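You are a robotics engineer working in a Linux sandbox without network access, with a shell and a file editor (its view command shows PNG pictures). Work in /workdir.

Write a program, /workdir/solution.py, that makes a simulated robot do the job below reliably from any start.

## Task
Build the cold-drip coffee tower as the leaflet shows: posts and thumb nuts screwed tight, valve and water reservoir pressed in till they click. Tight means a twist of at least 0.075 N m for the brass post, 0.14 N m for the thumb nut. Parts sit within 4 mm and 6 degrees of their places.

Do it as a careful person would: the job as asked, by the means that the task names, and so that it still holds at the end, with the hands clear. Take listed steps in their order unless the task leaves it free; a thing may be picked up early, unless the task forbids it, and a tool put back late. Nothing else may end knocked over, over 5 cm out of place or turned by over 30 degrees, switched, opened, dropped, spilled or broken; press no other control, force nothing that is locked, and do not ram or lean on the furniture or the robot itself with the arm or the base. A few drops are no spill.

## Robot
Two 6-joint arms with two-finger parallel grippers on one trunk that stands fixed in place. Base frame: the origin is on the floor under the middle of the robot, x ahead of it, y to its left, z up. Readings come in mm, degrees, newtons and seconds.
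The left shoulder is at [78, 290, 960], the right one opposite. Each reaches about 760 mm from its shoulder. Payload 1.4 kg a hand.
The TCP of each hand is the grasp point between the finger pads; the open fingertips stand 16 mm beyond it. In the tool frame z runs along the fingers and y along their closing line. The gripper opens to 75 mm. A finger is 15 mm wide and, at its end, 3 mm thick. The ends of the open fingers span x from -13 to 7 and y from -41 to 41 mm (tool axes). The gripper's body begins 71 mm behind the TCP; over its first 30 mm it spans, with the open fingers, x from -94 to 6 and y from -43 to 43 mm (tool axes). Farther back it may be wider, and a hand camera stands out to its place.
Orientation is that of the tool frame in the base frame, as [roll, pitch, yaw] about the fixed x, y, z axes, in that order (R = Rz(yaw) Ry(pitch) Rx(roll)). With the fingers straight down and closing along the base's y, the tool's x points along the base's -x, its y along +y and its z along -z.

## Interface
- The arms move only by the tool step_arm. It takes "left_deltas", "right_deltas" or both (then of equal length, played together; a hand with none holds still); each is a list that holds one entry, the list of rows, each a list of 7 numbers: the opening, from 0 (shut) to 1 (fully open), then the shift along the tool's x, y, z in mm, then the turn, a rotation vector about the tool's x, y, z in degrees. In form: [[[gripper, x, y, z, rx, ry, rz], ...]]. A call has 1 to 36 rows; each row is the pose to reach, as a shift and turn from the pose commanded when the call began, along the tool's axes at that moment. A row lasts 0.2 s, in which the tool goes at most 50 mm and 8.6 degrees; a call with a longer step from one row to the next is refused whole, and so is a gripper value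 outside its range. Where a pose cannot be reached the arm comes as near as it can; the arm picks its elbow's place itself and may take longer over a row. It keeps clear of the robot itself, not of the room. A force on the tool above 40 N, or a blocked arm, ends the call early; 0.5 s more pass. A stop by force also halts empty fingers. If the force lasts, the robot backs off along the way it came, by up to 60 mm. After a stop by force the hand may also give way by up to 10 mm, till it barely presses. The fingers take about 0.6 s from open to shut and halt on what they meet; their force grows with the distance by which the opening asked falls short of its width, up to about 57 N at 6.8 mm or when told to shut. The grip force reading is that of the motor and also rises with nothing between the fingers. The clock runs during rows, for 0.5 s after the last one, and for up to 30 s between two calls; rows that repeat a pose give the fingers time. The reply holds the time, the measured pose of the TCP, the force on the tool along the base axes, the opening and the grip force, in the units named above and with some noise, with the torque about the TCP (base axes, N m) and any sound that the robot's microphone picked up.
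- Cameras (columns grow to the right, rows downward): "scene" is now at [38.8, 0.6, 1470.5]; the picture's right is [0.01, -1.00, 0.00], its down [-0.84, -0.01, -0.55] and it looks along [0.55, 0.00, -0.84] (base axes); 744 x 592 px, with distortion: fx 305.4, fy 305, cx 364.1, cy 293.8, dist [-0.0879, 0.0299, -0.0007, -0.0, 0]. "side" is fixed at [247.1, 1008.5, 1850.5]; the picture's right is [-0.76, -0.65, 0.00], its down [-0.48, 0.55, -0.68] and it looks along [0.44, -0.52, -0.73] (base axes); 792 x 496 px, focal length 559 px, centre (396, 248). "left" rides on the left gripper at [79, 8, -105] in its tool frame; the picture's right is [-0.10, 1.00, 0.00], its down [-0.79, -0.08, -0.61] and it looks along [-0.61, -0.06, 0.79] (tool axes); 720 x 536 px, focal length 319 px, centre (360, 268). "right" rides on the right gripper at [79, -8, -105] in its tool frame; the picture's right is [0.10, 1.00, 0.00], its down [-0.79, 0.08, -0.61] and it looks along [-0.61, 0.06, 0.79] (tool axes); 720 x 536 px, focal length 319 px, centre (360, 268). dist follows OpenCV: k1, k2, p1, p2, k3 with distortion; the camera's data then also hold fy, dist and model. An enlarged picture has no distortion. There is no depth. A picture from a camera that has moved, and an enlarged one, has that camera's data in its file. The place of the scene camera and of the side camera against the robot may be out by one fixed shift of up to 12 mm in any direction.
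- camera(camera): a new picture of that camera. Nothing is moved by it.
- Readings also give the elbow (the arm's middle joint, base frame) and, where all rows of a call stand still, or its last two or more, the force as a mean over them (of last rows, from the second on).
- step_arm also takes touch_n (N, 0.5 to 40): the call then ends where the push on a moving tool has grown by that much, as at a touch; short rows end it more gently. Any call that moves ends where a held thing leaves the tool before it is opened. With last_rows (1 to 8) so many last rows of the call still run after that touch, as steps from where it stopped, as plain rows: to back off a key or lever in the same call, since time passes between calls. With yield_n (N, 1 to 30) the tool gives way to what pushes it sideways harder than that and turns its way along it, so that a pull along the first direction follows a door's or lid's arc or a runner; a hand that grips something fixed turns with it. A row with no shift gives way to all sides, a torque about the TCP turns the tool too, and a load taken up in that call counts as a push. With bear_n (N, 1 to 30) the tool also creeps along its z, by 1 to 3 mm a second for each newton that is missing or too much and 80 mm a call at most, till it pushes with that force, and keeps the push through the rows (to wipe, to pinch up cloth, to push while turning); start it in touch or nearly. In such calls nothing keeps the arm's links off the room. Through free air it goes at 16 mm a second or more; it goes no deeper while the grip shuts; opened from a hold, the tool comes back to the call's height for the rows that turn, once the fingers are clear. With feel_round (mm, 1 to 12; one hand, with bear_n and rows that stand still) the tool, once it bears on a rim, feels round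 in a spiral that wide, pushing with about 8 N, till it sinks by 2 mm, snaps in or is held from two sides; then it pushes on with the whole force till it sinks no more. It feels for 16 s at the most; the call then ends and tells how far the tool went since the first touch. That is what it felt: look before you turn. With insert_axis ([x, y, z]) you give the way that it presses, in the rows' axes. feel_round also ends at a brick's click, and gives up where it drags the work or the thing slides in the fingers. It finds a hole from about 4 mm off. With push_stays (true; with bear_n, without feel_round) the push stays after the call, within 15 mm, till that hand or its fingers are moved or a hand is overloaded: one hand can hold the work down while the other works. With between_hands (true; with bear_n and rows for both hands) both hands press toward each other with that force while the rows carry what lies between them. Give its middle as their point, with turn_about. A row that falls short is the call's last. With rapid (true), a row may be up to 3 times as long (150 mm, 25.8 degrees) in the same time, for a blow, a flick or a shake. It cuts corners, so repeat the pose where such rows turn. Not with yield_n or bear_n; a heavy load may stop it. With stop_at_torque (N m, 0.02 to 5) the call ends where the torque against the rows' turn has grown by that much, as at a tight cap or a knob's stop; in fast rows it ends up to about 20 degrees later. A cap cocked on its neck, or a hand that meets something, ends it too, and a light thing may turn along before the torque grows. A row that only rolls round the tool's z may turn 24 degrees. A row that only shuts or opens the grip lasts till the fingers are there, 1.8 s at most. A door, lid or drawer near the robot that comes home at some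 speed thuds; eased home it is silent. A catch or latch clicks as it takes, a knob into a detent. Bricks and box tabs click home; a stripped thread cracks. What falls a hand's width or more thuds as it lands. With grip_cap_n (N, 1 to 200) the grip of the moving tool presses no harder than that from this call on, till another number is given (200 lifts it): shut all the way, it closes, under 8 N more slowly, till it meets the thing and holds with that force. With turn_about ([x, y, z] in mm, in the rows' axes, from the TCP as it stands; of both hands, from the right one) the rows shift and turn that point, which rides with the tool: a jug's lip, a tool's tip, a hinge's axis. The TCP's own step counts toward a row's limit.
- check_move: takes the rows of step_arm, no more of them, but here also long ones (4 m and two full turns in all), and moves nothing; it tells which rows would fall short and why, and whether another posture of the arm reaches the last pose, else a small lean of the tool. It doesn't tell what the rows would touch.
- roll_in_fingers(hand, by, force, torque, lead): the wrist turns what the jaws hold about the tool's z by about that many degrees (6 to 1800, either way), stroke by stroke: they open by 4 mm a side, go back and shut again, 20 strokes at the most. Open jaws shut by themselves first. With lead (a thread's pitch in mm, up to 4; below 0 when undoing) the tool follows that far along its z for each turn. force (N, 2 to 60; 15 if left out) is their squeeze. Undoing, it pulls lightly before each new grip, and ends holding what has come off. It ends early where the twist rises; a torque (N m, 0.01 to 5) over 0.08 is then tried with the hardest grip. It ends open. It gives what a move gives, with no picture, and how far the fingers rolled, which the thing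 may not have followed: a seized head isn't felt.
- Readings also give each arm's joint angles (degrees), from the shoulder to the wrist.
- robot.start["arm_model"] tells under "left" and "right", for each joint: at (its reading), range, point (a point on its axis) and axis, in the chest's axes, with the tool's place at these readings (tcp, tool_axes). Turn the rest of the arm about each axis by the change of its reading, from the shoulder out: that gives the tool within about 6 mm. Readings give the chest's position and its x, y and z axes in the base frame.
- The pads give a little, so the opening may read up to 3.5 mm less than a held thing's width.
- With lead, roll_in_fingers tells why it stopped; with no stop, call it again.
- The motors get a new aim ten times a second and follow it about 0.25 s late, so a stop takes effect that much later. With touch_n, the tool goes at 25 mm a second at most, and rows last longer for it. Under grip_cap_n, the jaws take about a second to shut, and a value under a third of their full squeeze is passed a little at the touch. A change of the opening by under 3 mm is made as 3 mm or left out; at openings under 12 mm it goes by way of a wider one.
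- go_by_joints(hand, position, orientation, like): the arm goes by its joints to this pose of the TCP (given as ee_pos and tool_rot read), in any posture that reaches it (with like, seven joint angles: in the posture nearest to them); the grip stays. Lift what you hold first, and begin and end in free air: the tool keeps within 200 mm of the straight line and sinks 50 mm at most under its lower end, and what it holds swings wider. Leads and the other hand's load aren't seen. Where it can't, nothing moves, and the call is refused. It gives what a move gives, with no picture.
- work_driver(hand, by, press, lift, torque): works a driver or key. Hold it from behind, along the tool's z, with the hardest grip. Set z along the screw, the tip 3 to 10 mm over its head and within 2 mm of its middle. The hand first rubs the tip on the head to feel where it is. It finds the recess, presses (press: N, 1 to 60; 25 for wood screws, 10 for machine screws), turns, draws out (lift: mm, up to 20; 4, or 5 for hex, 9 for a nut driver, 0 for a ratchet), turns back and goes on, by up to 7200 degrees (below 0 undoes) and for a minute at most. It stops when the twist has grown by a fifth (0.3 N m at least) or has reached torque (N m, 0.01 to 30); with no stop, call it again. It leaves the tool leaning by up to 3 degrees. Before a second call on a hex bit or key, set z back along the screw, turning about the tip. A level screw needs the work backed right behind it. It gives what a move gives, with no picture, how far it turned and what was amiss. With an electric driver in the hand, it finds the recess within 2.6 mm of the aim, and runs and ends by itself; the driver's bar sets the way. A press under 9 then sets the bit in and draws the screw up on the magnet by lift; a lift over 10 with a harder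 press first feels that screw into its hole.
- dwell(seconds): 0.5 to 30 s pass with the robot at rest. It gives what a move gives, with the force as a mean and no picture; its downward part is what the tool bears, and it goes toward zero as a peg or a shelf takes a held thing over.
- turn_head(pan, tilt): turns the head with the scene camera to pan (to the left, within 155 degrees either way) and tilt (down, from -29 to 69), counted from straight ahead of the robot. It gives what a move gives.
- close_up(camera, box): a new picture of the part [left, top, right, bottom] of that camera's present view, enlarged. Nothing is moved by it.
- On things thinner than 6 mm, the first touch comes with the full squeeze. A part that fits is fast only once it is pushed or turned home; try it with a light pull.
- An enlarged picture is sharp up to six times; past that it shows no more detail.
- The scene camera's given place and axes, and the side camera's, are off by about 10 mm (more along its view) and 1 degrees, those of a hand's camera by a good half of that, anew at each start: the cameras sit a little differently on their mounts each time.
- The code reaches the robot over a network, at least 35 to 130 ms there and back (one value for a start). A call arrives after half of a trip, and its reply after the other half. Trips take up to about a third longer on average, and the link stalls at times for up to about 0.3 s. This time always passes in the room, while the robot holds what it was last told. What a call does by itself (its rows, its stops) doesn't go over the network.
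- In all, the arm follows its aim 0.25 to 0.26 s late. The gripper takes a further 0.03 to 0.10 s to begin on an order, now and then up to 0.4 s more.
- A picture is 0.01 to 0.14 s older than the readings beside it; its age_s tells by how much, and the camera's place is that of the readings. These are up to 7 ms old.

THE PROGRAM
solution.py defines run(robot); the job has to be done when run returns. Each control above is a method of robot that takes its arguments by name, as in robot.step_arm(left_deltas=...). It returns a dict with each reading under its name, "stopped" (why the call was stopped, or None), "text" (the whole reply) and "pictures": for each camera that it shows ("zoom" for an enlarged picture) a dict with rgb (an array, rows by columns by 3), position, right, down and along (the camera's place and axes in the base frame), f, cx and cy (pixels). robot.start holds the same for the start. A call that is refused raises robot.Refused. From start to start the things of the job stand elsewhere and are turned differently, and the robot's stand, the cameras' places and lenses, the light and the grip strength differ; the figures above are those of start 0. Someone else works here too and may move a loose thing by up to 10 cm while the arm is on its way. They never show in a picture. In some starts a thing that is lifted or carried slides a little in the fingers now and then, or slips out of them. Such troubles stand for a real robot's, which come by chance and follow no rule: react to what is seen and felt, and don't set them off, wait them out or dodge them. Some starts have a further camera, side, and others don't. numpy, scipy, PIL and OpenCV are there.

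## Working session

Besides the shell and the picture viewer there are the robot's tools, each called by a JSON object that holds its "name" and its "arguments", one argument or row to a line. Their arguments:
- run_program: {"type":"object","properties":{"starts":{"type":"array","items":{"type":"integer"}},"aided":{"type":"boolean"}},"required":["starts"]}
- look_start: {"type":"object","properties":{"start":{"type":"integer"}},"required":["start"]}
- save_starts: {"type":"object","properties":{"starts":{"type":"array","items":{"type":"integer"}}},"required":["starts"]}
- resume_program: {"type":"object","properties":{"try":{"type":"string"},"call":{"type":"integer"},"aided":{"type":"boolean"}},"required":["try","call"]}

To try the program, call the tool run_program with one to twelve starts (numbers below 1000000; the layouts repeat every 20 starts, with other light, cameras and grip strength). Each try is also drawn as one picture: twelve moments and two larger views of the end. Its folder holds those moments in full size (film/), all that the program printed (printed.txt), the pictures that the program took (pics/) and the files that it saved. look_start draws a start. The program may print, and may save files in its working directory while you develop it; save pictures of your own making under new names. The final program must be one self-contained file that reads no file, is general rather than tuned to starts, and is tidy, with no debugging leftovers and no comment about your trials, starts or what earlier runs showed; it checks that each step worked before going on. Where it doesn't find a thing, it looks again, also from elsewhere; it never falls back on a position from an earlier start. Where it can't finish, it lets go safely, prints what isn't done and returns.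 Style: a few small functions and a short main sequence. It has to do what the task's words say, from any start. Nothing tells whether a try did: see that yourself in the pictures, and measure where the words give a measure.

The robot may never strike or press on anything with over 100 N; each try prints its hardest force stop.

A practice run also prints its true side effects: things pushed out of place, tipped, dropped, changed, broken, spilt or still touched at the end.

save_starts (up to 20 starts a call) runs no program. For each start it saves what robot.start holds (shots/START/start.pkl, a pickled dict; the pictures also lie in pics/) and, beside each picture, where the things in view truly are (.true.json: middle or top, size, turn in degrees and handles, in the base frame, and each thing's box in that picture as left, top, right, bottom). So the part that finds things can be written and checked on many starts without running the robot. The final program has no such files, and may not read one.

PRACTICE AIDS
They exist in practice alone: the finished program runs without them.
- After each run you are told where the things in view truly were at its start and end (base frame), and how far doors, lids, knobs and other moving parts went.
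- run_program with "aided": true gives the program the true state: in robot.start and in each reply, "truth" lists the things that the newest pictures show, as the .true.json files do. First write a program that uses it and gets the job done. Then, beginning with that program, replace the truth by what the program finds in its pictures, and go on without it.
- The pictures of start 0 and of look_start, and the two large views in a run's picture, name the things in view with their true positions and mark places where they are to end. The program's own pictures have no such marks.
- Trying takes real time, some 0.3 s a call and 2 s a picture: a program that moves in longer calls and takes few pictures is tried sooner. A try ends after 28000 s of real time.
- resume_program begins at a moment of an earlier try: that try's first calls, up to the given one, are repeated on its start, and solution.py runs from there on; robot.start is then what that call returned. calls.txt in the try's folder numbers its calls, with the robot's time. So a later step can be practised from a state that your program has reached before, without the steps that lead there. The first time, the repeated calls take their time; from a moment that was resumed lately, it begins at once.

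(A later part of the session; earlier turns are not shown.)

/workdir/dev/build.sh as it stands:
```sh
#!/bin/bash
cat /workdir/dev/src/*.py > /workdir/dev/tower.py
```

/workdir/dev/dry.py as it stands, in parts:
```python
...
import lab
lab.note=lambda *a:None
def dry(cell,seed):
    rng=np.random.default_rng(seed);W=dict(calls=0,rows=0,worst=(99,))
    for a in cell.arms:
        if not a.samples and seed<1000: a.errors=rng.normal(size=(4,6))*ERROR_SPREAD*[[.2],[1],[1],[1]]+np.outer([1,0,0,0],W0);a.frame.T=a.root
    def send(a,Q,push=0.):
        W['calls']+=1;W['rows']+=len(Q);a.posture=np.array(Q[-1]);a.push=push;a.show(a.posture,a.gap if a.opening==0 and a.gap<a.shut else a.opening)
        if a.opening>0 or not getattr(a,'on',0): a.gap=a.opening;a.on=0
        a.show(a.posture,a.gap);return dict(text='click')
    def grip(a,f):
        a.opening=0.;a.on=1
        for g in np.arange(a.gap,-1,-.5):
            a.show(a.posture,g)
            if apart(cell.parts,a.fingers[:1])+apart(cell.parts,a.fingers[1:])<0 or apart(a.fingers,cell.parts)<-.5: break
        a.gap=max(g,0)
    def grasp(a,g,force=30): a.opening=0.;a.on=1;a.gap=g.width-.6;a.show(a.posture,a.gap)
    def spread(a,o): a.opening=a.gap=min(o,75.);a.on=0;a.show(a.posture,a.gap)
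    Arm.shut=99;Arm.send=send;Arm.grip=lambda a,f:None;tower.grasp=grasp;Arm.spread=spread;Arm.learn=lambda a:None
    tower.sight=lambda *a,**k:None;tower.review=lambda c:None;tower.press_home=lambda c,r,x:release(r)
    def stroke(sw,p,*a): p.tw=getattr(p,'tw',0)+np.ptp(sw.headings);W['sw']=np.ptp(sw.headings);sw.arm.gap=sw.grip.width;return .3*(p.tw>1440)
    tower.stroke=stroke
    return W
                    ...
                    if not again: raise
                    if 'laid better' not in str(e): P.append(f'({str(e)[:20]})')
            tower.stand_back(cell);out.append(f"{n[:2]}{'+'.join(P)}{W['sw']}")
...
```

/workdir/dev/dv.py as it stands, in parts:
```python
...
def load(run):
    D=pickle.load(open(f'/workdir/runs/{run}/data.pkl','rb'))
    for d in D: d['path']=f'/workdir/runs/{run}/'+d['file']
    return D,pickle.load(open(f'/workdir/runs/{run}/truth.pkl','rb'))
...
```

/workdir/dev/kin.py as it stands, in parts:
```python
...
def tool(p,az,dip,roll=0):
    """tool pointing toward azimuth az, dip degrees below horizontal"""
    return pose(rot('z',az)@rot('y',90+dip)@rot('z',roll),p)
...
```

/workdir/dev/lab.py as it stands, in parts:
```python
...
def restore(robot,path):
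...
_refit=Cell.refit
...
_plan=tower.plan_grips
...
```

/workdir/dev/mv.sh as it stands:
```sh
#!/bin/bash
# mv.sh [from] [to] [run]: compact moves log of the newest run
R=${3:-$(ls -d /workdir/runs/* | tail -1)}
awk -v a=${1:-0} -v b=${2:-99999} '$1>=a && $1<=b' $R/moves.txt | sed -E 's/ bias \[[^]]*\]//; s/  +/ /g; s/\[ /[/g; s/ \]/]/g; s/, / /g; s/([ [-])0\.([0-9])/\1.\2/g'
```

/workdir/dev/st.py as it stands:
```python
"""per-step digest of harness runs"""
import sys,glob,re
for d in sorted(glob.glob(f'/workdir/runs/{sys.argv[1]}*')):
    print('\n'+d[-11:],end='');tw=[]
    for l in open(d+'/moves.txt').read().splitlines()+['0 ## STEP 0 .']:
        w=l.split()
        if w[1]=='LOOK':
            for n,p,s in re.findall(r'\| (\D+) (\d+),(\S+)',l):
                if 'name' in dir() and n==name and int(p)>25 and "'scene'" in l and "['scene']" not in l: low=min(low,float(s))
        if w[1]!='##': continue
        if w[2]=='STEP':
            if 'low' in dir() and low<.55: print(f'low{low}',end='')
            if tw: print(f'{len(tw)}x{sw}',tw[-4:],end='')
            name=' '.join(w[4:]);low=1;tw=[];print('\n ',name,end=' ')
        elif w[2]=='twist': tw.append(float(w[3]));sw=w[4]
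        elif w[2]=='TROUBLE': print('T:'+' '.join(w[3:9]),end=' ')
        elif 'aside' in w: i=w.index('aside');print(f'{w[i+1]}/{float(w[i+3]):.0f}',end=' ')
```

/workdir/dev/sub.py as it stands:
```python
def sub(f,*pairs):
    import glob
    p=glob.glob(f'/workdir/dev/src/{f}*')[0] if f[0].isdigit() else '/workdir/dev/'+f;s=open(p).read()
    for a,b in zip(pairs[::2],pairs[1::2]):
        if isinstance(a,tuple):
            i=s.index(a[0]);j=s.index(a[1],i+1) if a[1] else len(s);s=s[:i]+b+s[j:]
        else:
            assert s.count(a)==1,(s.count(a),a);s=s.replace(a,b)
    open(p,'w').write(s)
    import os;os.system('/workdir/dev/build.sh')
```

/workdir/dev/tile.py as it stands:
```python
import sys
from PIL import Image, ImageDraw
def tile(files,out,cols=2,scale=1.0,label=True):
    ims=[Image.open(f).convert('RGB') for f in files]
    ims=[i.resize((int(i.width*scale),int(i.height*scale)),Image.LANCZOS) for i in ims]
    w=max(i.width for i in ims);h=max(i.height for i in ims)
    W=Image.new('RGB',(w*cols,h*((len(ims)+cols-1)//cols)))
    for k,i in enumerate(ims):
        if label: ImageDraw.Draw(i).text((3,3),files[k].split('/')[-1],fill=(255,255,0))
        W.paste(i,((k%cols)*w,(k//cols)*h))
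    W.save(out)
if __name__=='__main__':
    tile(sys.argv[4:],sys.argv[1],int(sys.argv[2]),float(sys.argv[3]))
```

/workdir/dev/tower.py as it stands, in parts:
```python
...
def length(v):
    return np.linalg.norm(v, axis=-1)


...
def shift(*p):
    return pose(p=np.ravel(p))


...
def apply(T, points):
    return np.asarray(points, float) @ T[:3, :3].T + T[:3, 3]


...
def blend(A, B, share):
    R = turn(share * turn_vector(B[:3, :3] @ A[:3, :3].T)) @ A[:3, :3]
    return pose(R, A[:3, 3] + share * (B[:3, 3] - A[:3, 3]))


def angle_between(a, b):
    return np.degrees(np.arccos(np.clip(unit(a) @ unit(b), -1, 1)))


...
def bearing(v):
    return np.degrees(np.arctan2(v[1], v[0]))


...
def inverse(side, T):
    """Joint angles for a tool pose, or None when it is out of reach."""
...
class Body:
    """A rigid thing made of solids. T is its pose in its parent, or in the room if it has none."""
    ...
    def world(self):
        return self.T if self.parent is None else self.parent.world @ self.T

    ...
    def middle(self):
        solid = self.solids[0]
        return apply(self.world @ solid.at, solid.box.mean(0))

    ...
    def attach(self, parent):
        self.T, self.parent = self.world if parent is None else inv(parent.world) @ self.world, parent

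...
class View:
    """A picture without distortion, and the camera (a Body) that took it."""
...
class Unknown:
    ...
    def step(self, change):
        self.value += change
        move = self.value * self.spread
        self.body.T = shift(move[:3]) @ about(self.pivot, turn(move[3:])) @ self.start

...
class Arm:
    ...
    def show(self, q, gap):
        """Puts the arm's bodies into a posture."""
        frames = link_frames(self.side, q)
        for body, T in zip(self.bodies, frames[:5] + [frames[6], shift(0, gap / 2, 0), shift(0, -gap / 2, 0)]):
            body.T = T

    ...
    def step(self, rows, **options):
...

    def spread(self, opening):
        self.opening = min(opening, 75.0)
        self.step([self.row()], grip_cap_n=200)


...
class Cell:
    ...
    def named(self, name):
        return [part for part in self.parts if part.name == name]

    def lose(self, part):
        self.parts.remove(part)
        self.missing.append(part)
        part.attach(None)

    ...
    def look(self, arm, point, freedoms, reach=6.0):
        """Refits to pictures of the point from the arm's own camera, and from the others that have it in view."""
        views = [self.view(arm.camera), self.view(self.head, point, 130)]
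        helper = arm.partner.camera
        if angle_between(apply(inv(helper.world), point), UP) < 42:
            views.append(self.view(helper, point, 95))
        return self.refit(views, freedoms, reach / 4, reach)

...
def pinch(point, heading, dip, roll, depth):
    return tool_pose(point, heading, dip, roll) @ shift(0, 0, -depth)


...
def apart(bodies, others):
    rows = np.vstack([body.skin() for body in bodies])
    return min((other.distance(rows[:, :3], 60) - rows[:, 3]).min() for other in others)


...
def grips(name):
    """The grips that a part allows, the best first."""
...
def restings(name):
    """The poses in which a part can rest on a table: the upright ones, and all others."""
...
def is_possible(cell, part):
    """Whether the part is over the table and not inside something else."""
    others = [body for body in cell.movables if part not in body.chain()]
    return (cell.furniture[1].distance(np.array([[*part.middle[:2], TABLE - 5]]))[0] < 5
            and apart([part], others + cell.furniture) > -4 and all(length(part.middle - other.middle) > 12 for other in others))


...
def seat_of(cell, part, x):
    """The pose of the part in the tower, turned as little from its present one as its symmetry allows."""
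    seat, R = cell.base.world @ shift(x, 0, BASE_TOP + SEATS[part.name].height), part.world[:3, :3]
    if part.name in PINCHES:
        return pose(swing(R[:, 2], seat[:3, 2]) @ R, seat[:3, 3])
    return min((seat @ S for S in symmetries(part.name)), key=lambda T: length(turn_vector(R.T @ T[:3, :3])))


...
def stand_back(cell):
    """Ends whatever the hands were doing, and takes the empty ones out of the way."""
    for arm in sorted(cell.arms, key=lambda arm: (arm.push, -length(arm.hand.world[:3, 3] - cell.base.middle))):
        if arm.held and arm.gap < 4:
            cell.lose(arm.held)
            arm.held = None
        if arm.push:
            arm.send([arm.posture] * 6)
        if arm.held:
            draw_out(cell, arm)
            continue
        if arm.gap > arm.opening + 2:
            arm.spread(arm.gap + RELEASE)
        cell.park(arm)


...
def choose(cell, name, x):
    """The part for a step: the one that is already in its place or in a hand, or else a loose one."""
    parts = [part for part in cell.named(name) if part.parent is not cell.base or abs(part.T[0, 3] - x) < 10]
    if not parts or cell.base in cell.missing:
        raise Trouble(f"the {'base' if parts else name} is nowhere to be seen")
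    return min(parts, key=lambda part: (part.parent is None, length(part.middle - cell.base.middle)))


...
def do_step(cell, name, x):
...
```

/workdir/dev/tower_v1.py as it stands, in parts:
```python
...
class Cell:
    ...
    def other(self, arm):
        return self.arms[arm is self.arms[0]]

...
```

View /tmp/a.png

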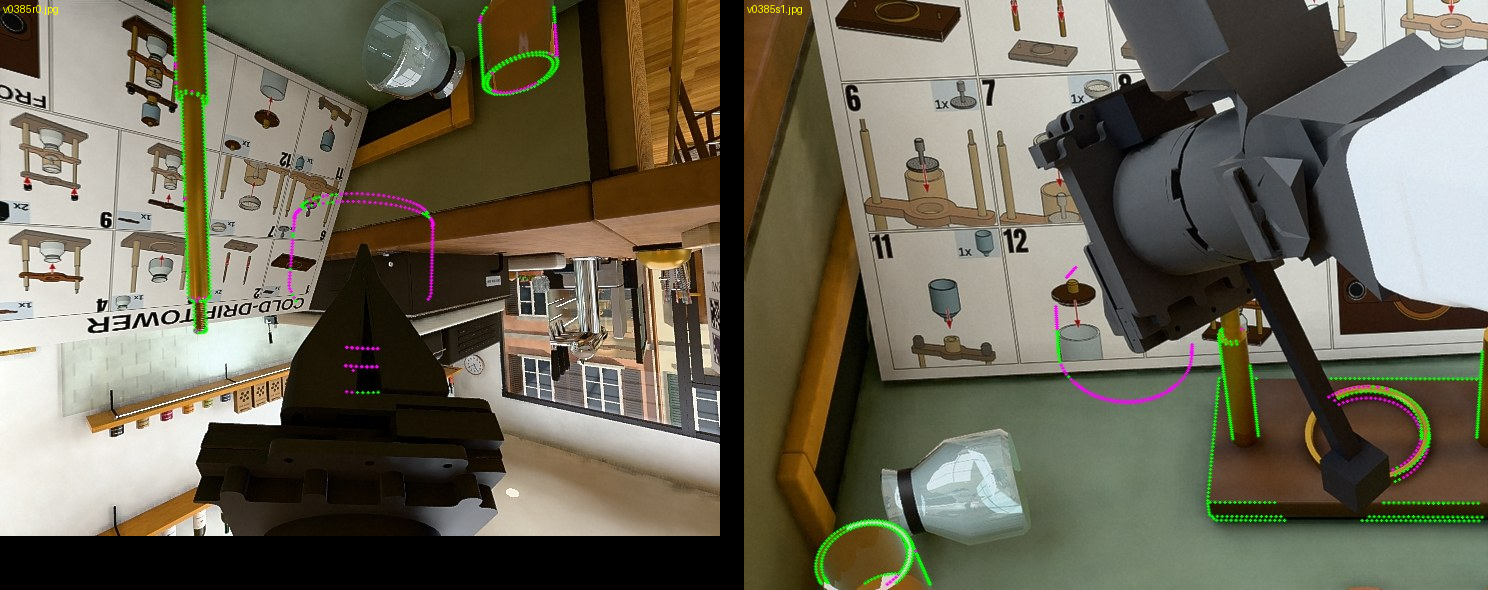

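```bash
cd /workdir/dev; export OMP_NUM_THREADS=1 OPENBLAS_NUM_THREADS=1; grep -E "^(37[4-9]|47[0-9]) [lr]|^4[67][0-9] [0-9]" ../runs/033_start70/moves.txt | cut -c1-60 | head -3; python - <<'E'
from sub import sub
sub('70','''        if arm.held and arm.gap < 4:
            cell.lose(arm.held)
            arm.held = None
''','''        if arm.held and not arm.still_holds():
            cell.lose(arm.held)
            arm.held = None
''')
sub('40','''    def spread(self, opening):''','''    def still_holds(self):
        with contextlib.suppress(Trouble):
            self.opening = 0.0
            self.step([self.row()] * 8, grip_cap_n=30)
        return self.gap >= 4

    def spread(self, opening):''')
sub('dry.py','Arm.learn=lambda a:None','Arm.learn=lambda a:None;Arm.still_holds=lambda a:True')
E
cat > drop.py <<'E'
"""dry recovery from a dropped part: drop.py name seed0 count"""
from dry import *
name=sys.argv[1].replace('_',' ');out=[];t0=time.time();P=[]
def plan(c,p,*a):
    r=lab._plan(c,p,*a);P.append(''.join(x.arm.name[0].upper() for x in r or []));return r
tower.plan_grips=plan;tower.print=lambda s:P.append('' if 'laid better' in s or 'screwed' in s else '('+s.split(': ')[-1][4:24]+')')
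for s in range(int(sys.argv[2]),int(sys.argv[2])+int(sys.argv[3])):
    cell=restore(None,f'cells_v2/{s*7%20+20}.pkl');rng=tower.DICE=np.random.default_rng(s);W=dry(cell,s);P.clear()
    tower.screw=lambda *a:None
    if not cell.named(name): continue
    for n,x in STEPS:
        if not cell.named(n): continue
        part=choose(cell,n,x)
        if n==name: break
        part.parent=cell.base;part.T=shift(x,0,BASE_TOP+SEATS[n].height)
    R=restings(name)[1] or restings(name)[0];tilts=sorted({round(T[2,2],2) for T in R});tilt=tilts[s%len(tilts)];R=[T for T in R if round(T[2,2],2)==tilt];a=part.middle
    while 1:
        p=a+(cell.base.middle-a)*rng.random()+rng.normal(0,50,3);part.T=shift(p[0],p[1],TABLE)@R[rng.integers(len(R))]
        if is_possible(cell,part) and apart([part],[b for b in cell.parts if b is not part]+cell.furniture[2:])>1: break
    d=f'{s} t{np.degrees(np.arccos(tilt)):.0f} y{bearing(part.T[:,2]):.0f} {part.middle[:2].round().astype(int)} g{apart([part],[b for b in cell.parts if b is not part]+cell.furniture[2:]):.0f}'
    tower.choose=lambda *a:part
    try: tower.do_step(cell,name,x);out.append(f't{np.degrees(np.arccos(tilt)):.0f}'+'+'.join(P).replace('++','+'))
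    except Trouble: out.append(f'\n   FAIL {d} -> t{angle_between(part.world[:3,2],UP):.0f} y{bearing(part.world[:,2]):.0f} {part.middle[:2].round().astype(int)} {set(P)}\n  ')
print(name,'%.0fs'%(time.time()-t0),*out)
E
time (echo flask chamber filter spreader nut cover post valve reservoir wide_shelf narrow_shelf | xargs -n1 -P2 sh -c 'timeout 280 python drop.py $0 0 6' 2>&1 | grep -v '^ *$')
```

```text
Traceback (most recent call last):
  File "/workdir/dev/drop.py", line 8, in <module>
    cell=restore(None,f'cells_v2/{s*7%20+20}.pkl');rng=tower.DICE=np.random.default_rng(s);W=dry(cell,s);P.clear()
                                                                                             ~~~^^^^^^^^
  File "/workdir/dev/dry.py", line 8, in dry
    if not a.samples and seed<1000: a.errors=rng.normal(size=(4,6))*ERROR_SPREAD*[[.2],[1],[1],[1]]+np.outer([1,0,0,0],W0);a.frame.T=a.root
                                                                                                                       ^^
NameError: name 'W0' is not defined. Did you mean: 'W'?
Traceback (most recent call last):
  File "/workdir/dev/drop.py", line 8, in <module>
    cell=restore(None,f'cells_v2/{s*7%20+20}.pkl');rng=tower.DICE=np.random.default_rng(s);W=dry(cell,s);P.clear()
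                                                                                             ~~~^^^^^^^^
  File "/workdir/dev/dry.py", line 8, in dry
    if not a.samples and seed<1000: a.errors=rng.normal(size=(4,6))*ERROR_SPREAD*[[.2],[1],[1],[1]]+np.outer([1,0,0,0],W0);a.frame.T=a.root
                                                                                                                       ^^
NameError: name 'W0' is not defined. Did you mean: 'W'?
Traceback (most recent call last):
  File "/workdir/dev/drop.py", line 8, in <module>
    cell=restore(None,f'cells_v2/{s*7%20+20}.pkl');rng=tower.DICE=np.random.default_rng(s);W=dry(cell,s);P.clear()
                                                                                             ~~~^^^^^^^^
  File "/workdir/dev/dry.py", line 8, in dry
    if not a.samples and seed<1000: a.errors=rng.normal(size=(4,6))*ERROR_SPREAD*[[.2],[1],[1],[1]]+np.outer([1,0,0,0],W0);a.frame.T=a.root
                                                                                                                       ^^
NameError: name 'W0' is not defined. Did you mean: 'W'?
Traceback (most recent call last):
  File "/workdir/dev/drop.py", line 8, in <module>
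    cell=restore(None,f'cells_v2/{s*7%20+20}.pkl');rng=tower.DICE=np.random.default_rng(s);W=dry(cell,s);P.clear()
                                                                                             ~~~^^^^^^^^
  File "/workdir/dev/dry.py", line 8, in dry
    if not a.samples and seed<1000: a.errors=rng.normal(size=(4,6))*ERROR_SPREAD*[[.2],[1],[1],[1]]+np.outer([1,0,0,0],W0);a.frame.T=a.root
                                                                                                                       ^^
NameError: name 'W0' is not defined. Did you mean: 'W'?
Traceback (most recent call last):
  File "/workdir/dev/drop.py", line 8, in <module>
    cell=restore(None,f'cells_v2/{s*7%20+20}.pkl');rng=tower.DICE=np.random.default_rng(s);W=dry(cell,s);P.clear()
                                                                                             ~~~^^^^^^^^
  File "/workdir/dev/dry.py", line 8, in dry
    if not a.samples and seed<1000: a.errors=rng.normal(size=(4,6))*ERROR_SPREAD*[[.2],[1],[1],[1]]+np.outer([1,0,0,0],W0);a.frame.T=a.root
                                                                                                                       ^^
NameError: name 'W0' is not defined. Did you mean: 'W'?
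Traceback (most recent call last):
  File "/workdir/dev/drop.py", line 8, in <module>
    cell=restore(None,f'cells_v2/{s*7%20+20}.pkl');rng=tower.DICE=np.random.default_rng(s);W=dry(cell,s);P.clear()
                                                                                             ~~~^^^^^^^^
  File "/workdir/dev/dry.py", line 8, in dry
    if not a.samples and seed<1000: a.errors=rng.normal(size=(4,6))*ERROR_SPREAD*[[.2],[1],[1],[1]]+np.outer([1,0,0,0],W0);a.frame.T=a.root
                                                                                                                       ^^
NameError: name 'W0' is not defined. Did you mean: 'W'?
Traceback (most recent call last):
  File "/workdir/dev/drop.py", line 8, in <module>
    cell=restore(None,f'cells_v2/{s*7%20+20}.pkl');rng=tower.DICE=np.random.default_rng(s);W=dry(cell,s);P.clear()
                                                                                             ~~~^^^^^^^^
  File "/workdir/dev/dry.py", line 8, in dry
    if not a.samples and seed<1000: a.errors=rng.normal(size=(4,6))*ERROR_SPREAD*[[.2],[1],[1],[1]]+np.outer([1,0,0,0],W0);a.frame.T=a.root
                                                                                                                       ^^
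NameError: name 'W0' is not defined. Did you mean: 'W'?
Traceback (most recent call last):
  File "/workdir/dev/drop.py", line 8, in <module>
    cell=restore(None,f'cells_v2/{s*7%20+20}.pkl');rng=tower.DICE=np.random.default_rng(s);W=dry(cell,s);P.clear()
                                                                                             ~~~^^^^^^^^
  File "/workdir/dev/dry.py", line 8, in dry
    if not a.samples and seed<1000: a.errors=rng.normal(size=(4,6))*ERROR_SPREAD*[[.2],[1],[1],[1]]+np.outer([1,0,0,0],W0);a.frame.T=a.root
                                                                                                                       ^^
NameError: name 'W0' is not defined. Did you mean: 'W'?
Traceback (most recent call last):
  File "/workdir/dev/drop.py", line 8, in <module>
    cell=restore(None,f'cells_v2/{s*7%20+20}.pkl');rng=tower.DICE=np.random.default_rng(s);W=dry(cell,s);P.clear()
                                                                                             ~~~^^^^^^^^
  File "/workdir/dev/dry.py", line 8, in dry
    if not a.samples and seed<1000: a.errors=rng.normal(size=(4,6))*ERROR_SPREAD*[[.2],[1],[1],[1]]+np.outer([1,0,0,0],W0);a.frame.T=a.root
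                                                                                                                       ^^
NameError: name 'W0' is not defined. Did you mean: 'W'?
Traceback (most recent call last):
  File "/workdir/dev/drop.py", line 8, in <module>
    cell=restore(None,f'cells_v2/{s*7%20+20}.pkl');rng=tower.DICE=np.random.default_rng(s);W=dry(cell,s);P.clear()
                                                                                             ~~~^^^^^^^^
  File "/workdir/dev/dry.py", line 8, in dry
    if not a.samples and seed<1000: a.errors=rng.normal(size=(4,6))*ERROR_SPREAD*[[.2],[1],[1],[1]]+np.outer([1,0,0,0],W0);a.frame.T=a.root
                                                                                                                       ^^
NameError: name 'W0' is not defined. Did you mean: 'W'?
Traceback (most recent call last):
  File "/workdir/dev/drop.py", line 8, in <module>
    cell=restore(None,f'cells_v2/{s*7%20+20}.pkl');rng=tower.DICE=np.random.default_rng(s);W=dry(cell,s);P.clear()
                                                                                             ~~~^^^^^^^^
  File "/workdir/dev/dry.py", line 8, in dry
    if not a.samples and seed<1000: a.errors=rng.normal(size=(4,6))*ERROR_SPREAD*[[.2],[1],[1],[1]]+np.outer([1,0,0,0],W0);a.frame.T=a.root
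                                                                                                                       ^^
NameError: name 'W0' is not defined. Did you mean: 'W'?
real	0m2.819s
user	0m4.806s
sys	0m0.516s
```

```bash
cd /workdir/dev; export OMP_NUM_THREADS=1 OPENBLAS_NUM_THREADS=1; sed -i 's/^lab.note=lambda \*a:None/lab.note=lambda *a:None;W0=np.zeros(6)/' dry.py
cat > drop.sh <<'E'
export OMP_NUM_THREADS=1 OPENBLAS_NUM_THREADS=1
echo $1 | xargs -n1 -P2 sh -c "timeout ${4:-250} python drop.py \$0 $2 $3 2>&1 | tail -${5:-14}" | grep -v '^ *$'
E
time bash drop.sh "flask chamber filter spreader nut cover post valve reservoir wide_shelf narrow_shelf" 0 6
```

```text
Still running in the background as job /tmp/bash_jobs.1000/d73f03bb00ab (pid 9152).
```

```bash
cd /workdir/dev; python st.py 033_start73 | cut -c1-900; cat /tmp/bash_jobs.1000/d73f03bb00ab/stdout | cut -c1-250
```

```text
033_start73
  post 0.7/16 0.2/4 0.4/4 0.1/5 0.1/0 21x72 [0.01, 0.03, 0.06, 0.2]
  post 0.2/15 1.0/10 1.0/10 1.1/14 1.3/10 1.3/10 1.1/16 0.4/4 0.5/4 0.4/4 0.0/1 18x102 [0.12, 0.1, 0.13, 0.13]
  flask 2.4/12 2.4/12 1.4/7 1.7/1 1.6/-0 
  wide shelf 0.7/136 3.0/124 3.0/124 2.5/135 2.5/135 1.1/136 1.6/126 1.7/120 1.7/120 0.9/120 0.3/108 0.2/0 
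  chamber 0.6/20 2.1/8 2.1/-0 
  filter 1.2/53 1.7/39 0.8/-0 
  spreader T:the spreader is not where it 0.6/10 0.3/2 T:the right arm cannot reach that 0.9/9 1.7/0 1.9/0 low0.15
  narrow shelf 0.8/24 0.6/18 0.6/18 1.3/23 0.6/19 0.6/19 1.0/20 1.2/18 1.2/18 0.4/23 0.8/19 0.8/19 1.0/22 1.5/19 1.5/19 0.1/22 0.3/18 0.3/18 1.1/22 1.3/18 1.3/18 1.8/21 2.9/20 2.9/20 1.4/20 2.2/20 2.2/20 0.3/24 1.2/20 1.2/20 1.8/22 1.6/18 1.6/18 2.0/23 2.9/19 2.9/19 2.0/22 3.2/20 3.2/20 2.5/23 1.6/19 T:the narrow shelf does not go 0.4/23 1.0/18 1.0/18 1.2/21 1.0/19 1.0/19 0.9/22 0.9/18 0.9/18 1.0/20 0.6/19 0.6/19 1.2/22 1.1/19 1.1/19 1.0/22 1.6/18 1.6/18 1.5/21 0.5/18 0.5/18 1.2/20 0.6/18 0.6/18 0.8/21 0.7/19 0.7/19 0.6/22 0.4/19 0.4/19 0.7/20 0.9/18 0.9/18 0.4/23 1.7/19 1.7/19 0.8/21 0.9/19 0.9/19 2.6/20 1.2/12 3.2/0 
  nut 0.3/11 0.7/5 0.9/5 1.6/5 0.0/-0 26x90 [0.02, 0.01, 0.2, 0.23]
  nut 2.4/12 2.4/12 0.7/9 1.1/5 1.8/5 2.1/4 0.0/-0 low0.323x102 [0.02, 0.05, 0.12, 0.62]
  valve 1.2/21 2.7/16 2.7/16 1.2/21 0.3/8 0.2/1 0.7/1 0.9/1 
  reservoir 0.3/20 0.5/7 0.3/2 0.2/2 0.3/2 
  cover 0.3/10 1.1/2 1.3/-0 
  . 
```

```bash
cd /workdir/dev; bash mv.sh 735 775 ../runs/033_start73 | sed -E 's/lag \[[^]]*\] \S+ //; s/ gap .*//' | cut -c1-250 | head -30; ls ../runs/033_start73/v07[3-7]*
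```

```text
735 LOOK .78 ['left' 'scene' 'right'] left [-.02 .09 -.31] .16 right [-.01 -.22 -.22] .08 | base 28,0.79 [-.04 .01 0.] [.01 .01 .05] | narrow shelf 511,0.82 [-.01 -.08 .02] [.13 -.22 .09]
736 1144.5 l 4 p [631.4 -66.9 994.5]
737 1145.9 l 4 p [631.1 -67.9 994.3]
737 ## narrow shelf aside 1.3 height 23.0 turned .2
738 1148.1 l 8 p [632.4 -68.1 989.6]
741 LOOK .77 ['left' 'scene' 'right'] left [-.21 -.67 .35] .17 right [.05 .14 .12] .04 | base 21,0.96 [-0. .06 0.] [.01 .01 -.07] | narrow shelf 512,0.82 [-.07 .07 0.] [-.06 .2 -.06]
741 ## narrow shelf aside .6 height 19.0 turned 1.3
741 ## narrow shelf aside .6 height 19.0 turned 1.3
742 1151.1 l 6 p [632.6 -68.7 1006.2]
743 1152.6 l 5 p [631.3 -69.8 1006.]
744 1154.0 l 4 p [631.9 -67.3 1006.6]
747 LOOK .78 ['left' 'scene' 'right'] left [.03 .08 -.19] .19 right [-.04 -.03 -.11] .02 | base 28,0.79 [-.04 0. 0.] [.01 0. .03] | narrow shelf 513,0.83 [.08 -.12 -.05] [.29 -.18 .1]
748 1156.7 l 5 p [632.1 -67.3 991.8]
749 1158.0 l 4 p [632.3 -67.4 991.6]
749 ## narrow shelf aside 1.0 height 19.9 turned .5
750 1160.0 l 7 p [632.6 -67.4 989.1]
753 LOOK .77 ['left' 'scene' 'right'] left [.26 .24 -.08] .19 right [-0. .1 .08] .04 | base 23,0.95 [-.01 .05 0.] [0. .01 -.05] | narrow shelf 507,0.82 [-.06 .06 -.03] [.01 .13 -.03]
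753 ## narrow shelf aside 1.2 height 17.9 turned 1.5
753 ## narrow shelf aside 1.2 height 17.9 turned 1.5
754 1162.9 l 5 p [632.5 -67.1 996.5]
755 1164.5 l 5 p [633.3 -66. 1008.]
756 1166.0 l 5 p [632.9 -68.1 1008.8]
757 1167.6 l 5 p [632.3 -67.9 1004.]
760 LOOK .78 ['left' 'scene' 'right'] left [.03 .09 .05] .18 right [-.24 -.19 -.03] .07 | base 28,0.81 [-.04 .02 0.] [.01 0. .01] | narrow shelf 513,0.81 [-.02 -.09 .3] [.36 .04 .11]
761 1170.4 l 5 p [632.2 -67.9 996.6]
762 1171.8 l 4 p [631.9 -68.3 995.]
762 ## narrow shelf aside .4 height 23.4 turned .2
763 1174.0 l 8 p [632. -68.2 989.7]
766 LOOK .77 ['left' 'scene' 'right'] left [-.11 -.03 .2] .16 right [.31 .21 0.] .08 | base 22,0.92 [-.02 .02 0.] [0. .01 -.02] | narrow shelf 509,0.83 [-.04 .14 -.28] [-.38 -.06 -.14]
766 ## narrow shelf aside .8 height 18.6 turned 1.0
../runs/033_start73/v0735l0.jpg
../runs/033_start73/v0735r2.jpg
../runs/033_start73/v0735s1.jpg
../runs/033_start73/v0741l0.jpg
../runs/033_start73/v0741r2.jpg
../runs/033_start73/v0741s1.jpg
../runs/033_start73/v0747l0.jpg
../runs/033_start73/v0747r2.jpg
../runs/033_start73/v0747s1.jpg
../runs/033_start73/v0753l0.jpg
../runs/033_start73/v0753r2.jpg
../runs/033_start73/v0753s1.jpg
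../runs/033_start73/v0760l0.jpg
../runs/033_start73/v0760r2.jpg
../runs/033_start73/v0760s1.jpg
../runs/033_start73/v0766l0.jpg
../runs/033_start73/v0766r2.jpg
../runs/033_start73/v0766s1.jpg
../runs/033_start73/v0772l0.jpg
../runs/033_start73/v0772r2.jpg
../runs/033_start73/v0772s1.jpg
../runs/033_start73/v0778l0.jpg
../runs/033_start73/v0778r2.jpg
../runs/033_start73/v0778s1.jpg
```

```bash
cd /workdir/dev; R=../runs/033_start73; python tile.py /tmp/a.png 2 1 $R/v0766l0.jpg $R/v0766s1.jpg $R/v0766r2.jpg $R/v0741r2.jpg
```

```text
(no output)
```

View /tmp/a.png

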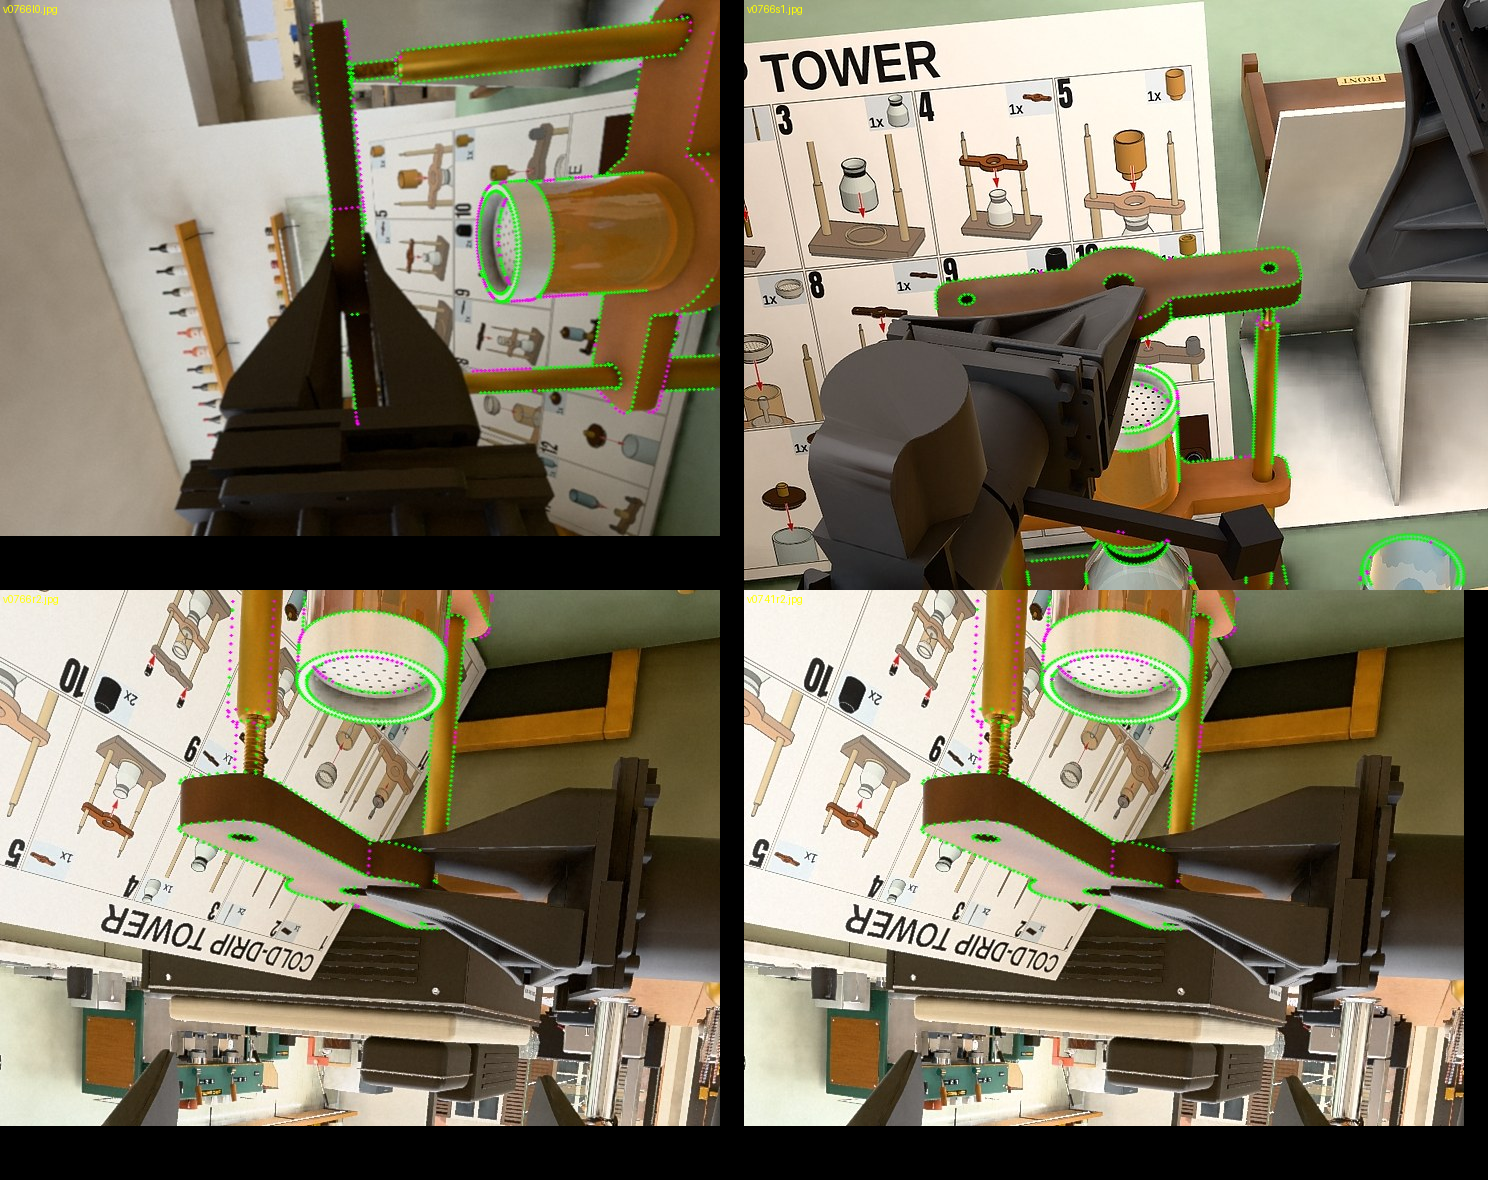

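```bash
cd /workdir/dev; export OMP_NUM_THREADS=1 OPENBLAS_NUM_THREADS=1; cat > t56.py <<'E'
from t48 import *
def pics(d):
    """call number -> picture"""
    calls=[l.split() for l in open(d+'/calls.txt')];F=sorted(glob.glob(d+'/pics/*.png'),key=lambda p:int(os.path.basename(p).split('_')[0]))
    F=[f for f in F if not os.path.basename(f).startswith('000')]
    return dict(zip([int(c[0]) for c in calls if c[-1] in('camera','close_up')],F))
def load_pic(p):
    j=json.load(open(p[:-3]+'json'));j['rgb']=cv2.imread(p)[...,::-1];return j
if __name__=='__main__':
  d='/workdir/runs/033_start73';PX=pics(d);L=pickle.load(open(d+'/log.pkl','rb'))
  looks=[int(l.split()[0]) for l in open(d+'/moves.txt') if "LOOK" in l and "'left', 'scene', 'right'" in l and 715<int(l.split()[0])<850]
  for s in (0,.5):
    cell=restore(None,d+'/step7.pkl');p=cell.named('narrow shelf')[0];l,r=cell.arms;out=[];t=time.time()
    for n in looks:
        for a in cell.arms:
            e=[x for x in L if x['arm']==a.name and x['n']<n][-1];a.frame.T=a.root;a.gap=e['gap'];a.posture=inverse(a.side,inv(a.root)@e['hand']);a.show(a.posture,a.gap)
        if p.parent is None: p.T=shift(0,0,31)@seat_of(cell,p,0);p.attach(l.hand);l.held=p;rr=18
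        else: rr=6
        V=[View(load_pic(PX[n-2+k]),c) for k,c in enumerate((l.camera,cell.head,r.camera))]
        fr={b:[s,s,0,0,0,0] for b in cell.parts if b.parent is cell.base and b.name!='post'}
        m=lab._refit(cell,V,{**fr,cell.base:NUDGED,p:HELD*rr/6},rr/4,rr)
        miss=inv(seat_of(cell,p,0))@p.world;ends=np.outer([-1,1],[75,0,0]);e=apply(miss,ends)-ends
        if miss[2,3]<22: print(n,e[:,:2].ravel().round(1),[round(m[b].share,2).item() for b in cell.named('post')+cell.named('spreader')])
    print(time.time()-t,[(b.name,b.T[:3,3].round(1)) for b in fr])
E
python t56.py;  cat /tmp/bash_jobs.1000/d73f03bb00ab/stdout | cut -c1-250
```

```text
729 [-0.4  0.3 -0.5  0.3] [0.73, 0.76, 0.77]
741 [0.6 0.1 0.6 0.1] [0.74, 0.77, 0.77]
753 [-0.9  0.5 -1.   0.7] [0.73, 0.78, 0.78]
766 [-0.  -0.7 -0.  -0. ] [0.73, 0.77, 0.77]
778 [-1.1 -0.9 -1.1 -0.2] [0.74, 0.76, 0.77]
790 [-0.2  0.2 -0.2  0.2] [0.72, 0.75, 0.77]
802 [-0.9 -0.6 -0.9 -0.9] [0.73, 0.75, 0.77]
815 [ 1.9 -1.9  1.9 -2.2] [0.72, 0.78, 0.76]
827 [1.4 1.8 1.4 1.1] [0.74, 0.77, 0.77]
839 [ 1.2 -0.1  1.2  0.1] [0.74, 0.77, 0.78]
18.883214473724365 [('wide shelf', array([  0.1,  -0. , 110.1])), ('flask', array([ 0. ,  0.8, 19.9])), ('chamber', array([  0.8,   0.7, 105.9])), ('filter', array([  0.4,  -0.1, 124.9])), ('spreader', array([  0.4,   0.9, 165.1]))]
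729 [-0.   0.3 -0.1  2.6] [0.83, 0.82, 0.76]
741 [1.  0.2 1.  2.4] [0.83, 0.82, 0.76]
753 [-0.5  0.6 -0.6  3. ] [0.83, 0.83, 0.77]
766 [ 0.4 -0.5  0.4  2.2] [0.84, 0.82, 0.76]
778 [-0.7 -0.8 -0.7  2.2] [0.83, 0.82, 0.76]
790 [0.3 0.4 0.3 2.5] [0.83, 0.82, 0.76]
802 [-0.4 -0.4 -0.4  1.4] [0.84, 0.81, 0.76]
815 [ 2.3 -1.6  2.3  0.2] [0.84, 0.84, 0.75]
827 [1.8 2.1 1.8 3.4] [0.84, 0.83, 0.76]
839 [1.6 0.2 1.6 2.4] [0.84, 0.83, 0.77]
18.638370990753174 [('wide shelf', array([  0.7,   0.6, 110.1])), ('flask', array([-0.1,  1.4, 19.9])), ('chamber', array([  0.8,   1.5, 105.9])), ('filter', array([  0.4,  -0.1, 124.9])), ('spreader', array([  0.7,   2.3, 165.1]))]
chamber 49s t180LR+(hands cannot meet at)+LR t90+L t59L t180LR t90L t59L
filter 51s t115+RL t115RL t115RL t115RL t115LR t115RL
flask 108s t180RL t104+L t90++RL t180RL t104RL t90LR
spreader 196s 
   FAIL 0 t180 y180 [680 169] g11 -> t180 y180 [680 169] {''}
   FAIL 1 t180 y180 [473 297] g3 -> t180 y180 [473 297] {''}
   FAIL 2 t180 y180 [708 281] g32 -> t180 y180 [708 281] {''}
   t180+(e is no place to put)+LR 
   FAIL 4 t180 y180 [499 164] g8 -> t180 y180 [499 164] {''}
   FAIL 5 t180 y180 [561  67] g11 -> t180 y180 [561  67] {''}
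cover 51s t145LR t145LR t145L t145L t145LR t145LR
valve 88s t180RL t90LR 
   FAIL 2 t57 y120 [292  68] g60 -> t58 y120 [292  68] {'(oom for the right ar)', 'R'}
   t180RL t90RL t57L
reservoir 43s t180LR t90L t53L t180RL t90L t53L
wide shelf 26s t0RL t0LR t0RL t0LR t0LR t0LR
narrow shelf 23s t0RL t0LR t0RL t0LR t0LR t0RL
```

```bash
cd /workdir/dev; export OMP_NUM_THREADS=1 OPENBLAS_NUM_THREADS=1; python - <<'E'
from sub import sub
sub('70','''    for reach in (6, 18):
        before = part.T, cell.base.T
        matches = cell.look(arm, point, {cell.base: NUDGED * reach / 6, part: np.multiply(freedom, reach / 6)}, reach)
''','''    freedoms = {other: LOOSE_FIT for other in cell.parts if other.parent is cell.base and other.name not in TIGHT}
    for reach in (6, 18):
        freedoms.update({cell.base: NUDGED * reach / 6, part: np.multiply(freedom, reach / 6)})
        before = [(body, body.T) for body in freedoms]
        matches = cell.look(arm, point, freedoms, reach)
''','''        part.T, cell.base.T = before
''','''        for body, T in before:
            body.T = T
''','''HELD, RESTING, NUDGED = np.array([2, 1, 2, 2, 3, 2]), np.array([2, 2, 2, 2, 2, 2]), np.array([0.7, 0.7, 0.05, 0.05, 0.05, 0.5])
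''','''HELD, RESTING = np.array([2, 1, 2, 2, 3, 2]), np.array([2, 2, 2, 2, 2, 2])
NUDGED, LOOSE_FIT = np.array([0.7, 0.7, 0.05, 0.05, 0.05, 0.5]), np.array([0.4, 0.4, 0, 0, 0, 0.15])
''','''    if part.name not in TIGHT:
        part.T = blend(part.T, seat_of(cell, part, x), 0.5)
''','''    if part.name not in TIGHT:
        seated = part.at(seat_of(cell, part, x))
        part.T = shift((part.middle - seated.middle) * (1, 1, 0)) @ seated.T
''','''    seat, R = cell.base.world @ shift(x, 0, BASE_TOP + SEATS[part.name].height), part.world[:3, :3]
''','''    place = next((holder.T[:2, 3] for holder in cell.named(HOLDERS.get(part.name)) if holder.parent is cell.base), (x, 0))
    seat, R = cell.base.world @ shift(*place, BASE_TOP + SEATS[part.name].height), part.world[:3, :3]
''','''"cover": Seat(306.5, 0, [7])}
''','''"cover": Seat(306.5, 0, [7])}
HOLDERS = {"chamber": "wide shelf", "filter": "chamber", "spreader": "chamber", "valve": "narrow shelf", "reservoir": "valve",
           "cover": "reservoir"}
''')
E
cat > t57.py <<'E'
from dry import *
for n in ('spreader','nut','flask','post'):
    print(n,[(g.width,round(apply(g.tool,(0,0,0))[2]),round(angle_between(g.tool[:3,2],UP)-90)) for g in grips(n) if n!='post' and g.cost-abs(angle_between(g.tool[:3,2],UP)-135)/8 in (0,6,12) or 0][:40], sorted({round(np.degrees(np.arccos(T[2,2]))) for T in restings(n)[1]}))
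    print('  ',collections.Counter((g.width,round(angle_between(g.tool[:3,2],UP)-90)) for g in grips(n)) if n in('spreader','nut') else '')
E
python t57.py | cut -c1-900 | grep -v "^flask\|^post" ; (timeout 200 python drop.py nut 0 1 & timeout 200 python drop.py nut 1 1; wait)
```

```text
spreader [(54, 20, 45), (54, 19, 38), (54, 21, 52), (54, 21, 60), (54, 17, 20), (54, 22, 75), (54, 16, 10), (54, 14, 0), (54, 22, 90), (54, 12, -15), (54, 10, -30), (54, 9, -45), (54, 8, -60), (54, 6, -90)] [180]
   Counter({(54, 45): 2, (54, 38): 2, (54, 52): 2, (54, 30): 2, (54, 60): 2, (54, 20): 2, (54, 75): 2, (54, 10): 2, (54, 0): 2, (54, 90): 2, (54, -15): 2, (54, -30): 2, (54, -45): 2, (54, -60): 2, (54, -90): 2})
nut [(21.8, 19, 45), (21.8, 19, 38), (21.8, 20, 52), (21.8, 21, 60), (21.8, 17, 20), (21.8, 21, 75), (21.8, 16, 10), (21.8, 14, 0), (21.8, 22, 90), (21.8, 13, -15), (21.8, 11, -30), (21.8, 10, -45), (21.8, 8, -60), (21.8, 8, -90)] [90]
   Counter({(21.8, 45): 2, (21.8, 38): 2, (21.8, 52): 2, (21.8, 30): 2, (21.8, 60): 2, (21.8, 20): 2, (21.8, 75): 2, (21.8, 10): 2, (21.8, 0): 2, (21.8, 90): 2, (21.8, -15): 2, (21.8, -30): 2, (21.8, -45): 2, (21.8, -60): 2, (21.8, -90): 2})
   
   
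nut 67s 
   FAIL 1 t90 y75 [616 116] g22 -> t90 y75 [616 116] {''}
  
nut 69s 
   FAIL 0 t90 y0 [550 -52] g3 -> t90 y-0 [520 -32] {'', '(e is no place to put)'}
  
```

```bash
cd /workdir/dev; export OMP_NUM_THREADS=1 OPENBLAS_NUM_THREADS=1; python - <<'E'
from sub import sub
sub('50','"spreader": [(14.5, 54, 8), (3.5, 42.6, 9)]','"spreader": [(14.5, 54, 8), (7, 54, 9), (0, 43.2, 13)]','"nut": [(14.5, 21.8, 7)]','"nut": [(14.5, 21.8, 7), (11, 21.8, 11.5)]',
('    if name == "valve":  # by','    part = Body(name, SHAPES[name], np.eye(4))'),'''    if name in FACES:
        radius, height, width = FACES[name]
        found += [Grip(pinch((radius, 0, height), heading, 0, roll, 11) @ shift(x, 0, 0), width, 40 + abs(heading - 180) / 10)
                  for heading in range(90, 271, 15) for roll in (90, -90) for x in (0, -4)]
''','''POKES = [''','''FACES = {"valve": (12, 35, 26), "nut": (1.5, 11.5, 23)}  # a pinch on its two faces, when it lies crosswise: radius, height, width
POKES = [''')
sub('60','length(ends[0] - ends[1]) > 15','length(ends[0] - ends[1]) > 14')
E
sed -i 's/^for s in range(int/tower.np=type("N",(),dict(vars(np),linspace=staticmethod(lambda a,b,n=50,**k:np.linspace(a,b,5 if n==12 and np.ndim(a)==0 and a==.45 else n,**k))))\nfor s in range(int/' drop.py
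time bash drop.sh "nut spreader" 0 8 500 
```

```text
spreader 126s 
   FAIL 0 t180 y180 [680 169] g11 -> t180 y180 [680 169] {''}
   t180LR t180+RL t180LR t180RL+(hands cannot meet at)+RL t180RL+(hands cannot meet at)+RL t180LR+(hands cannot meet at)+LR t180LR
nut 191s t180+RL 
   FAIL 1 t90 y75 [616 116] g22 -> t90 y75 [616 116] {''}
   t180RL+(hands cannot meet at)+RL t90R t180RL t90RL+(hands cannot meet at)+RL t180RL t90R
real	3m11.960s
user	5m13.420s
sys	0m0.398s
```

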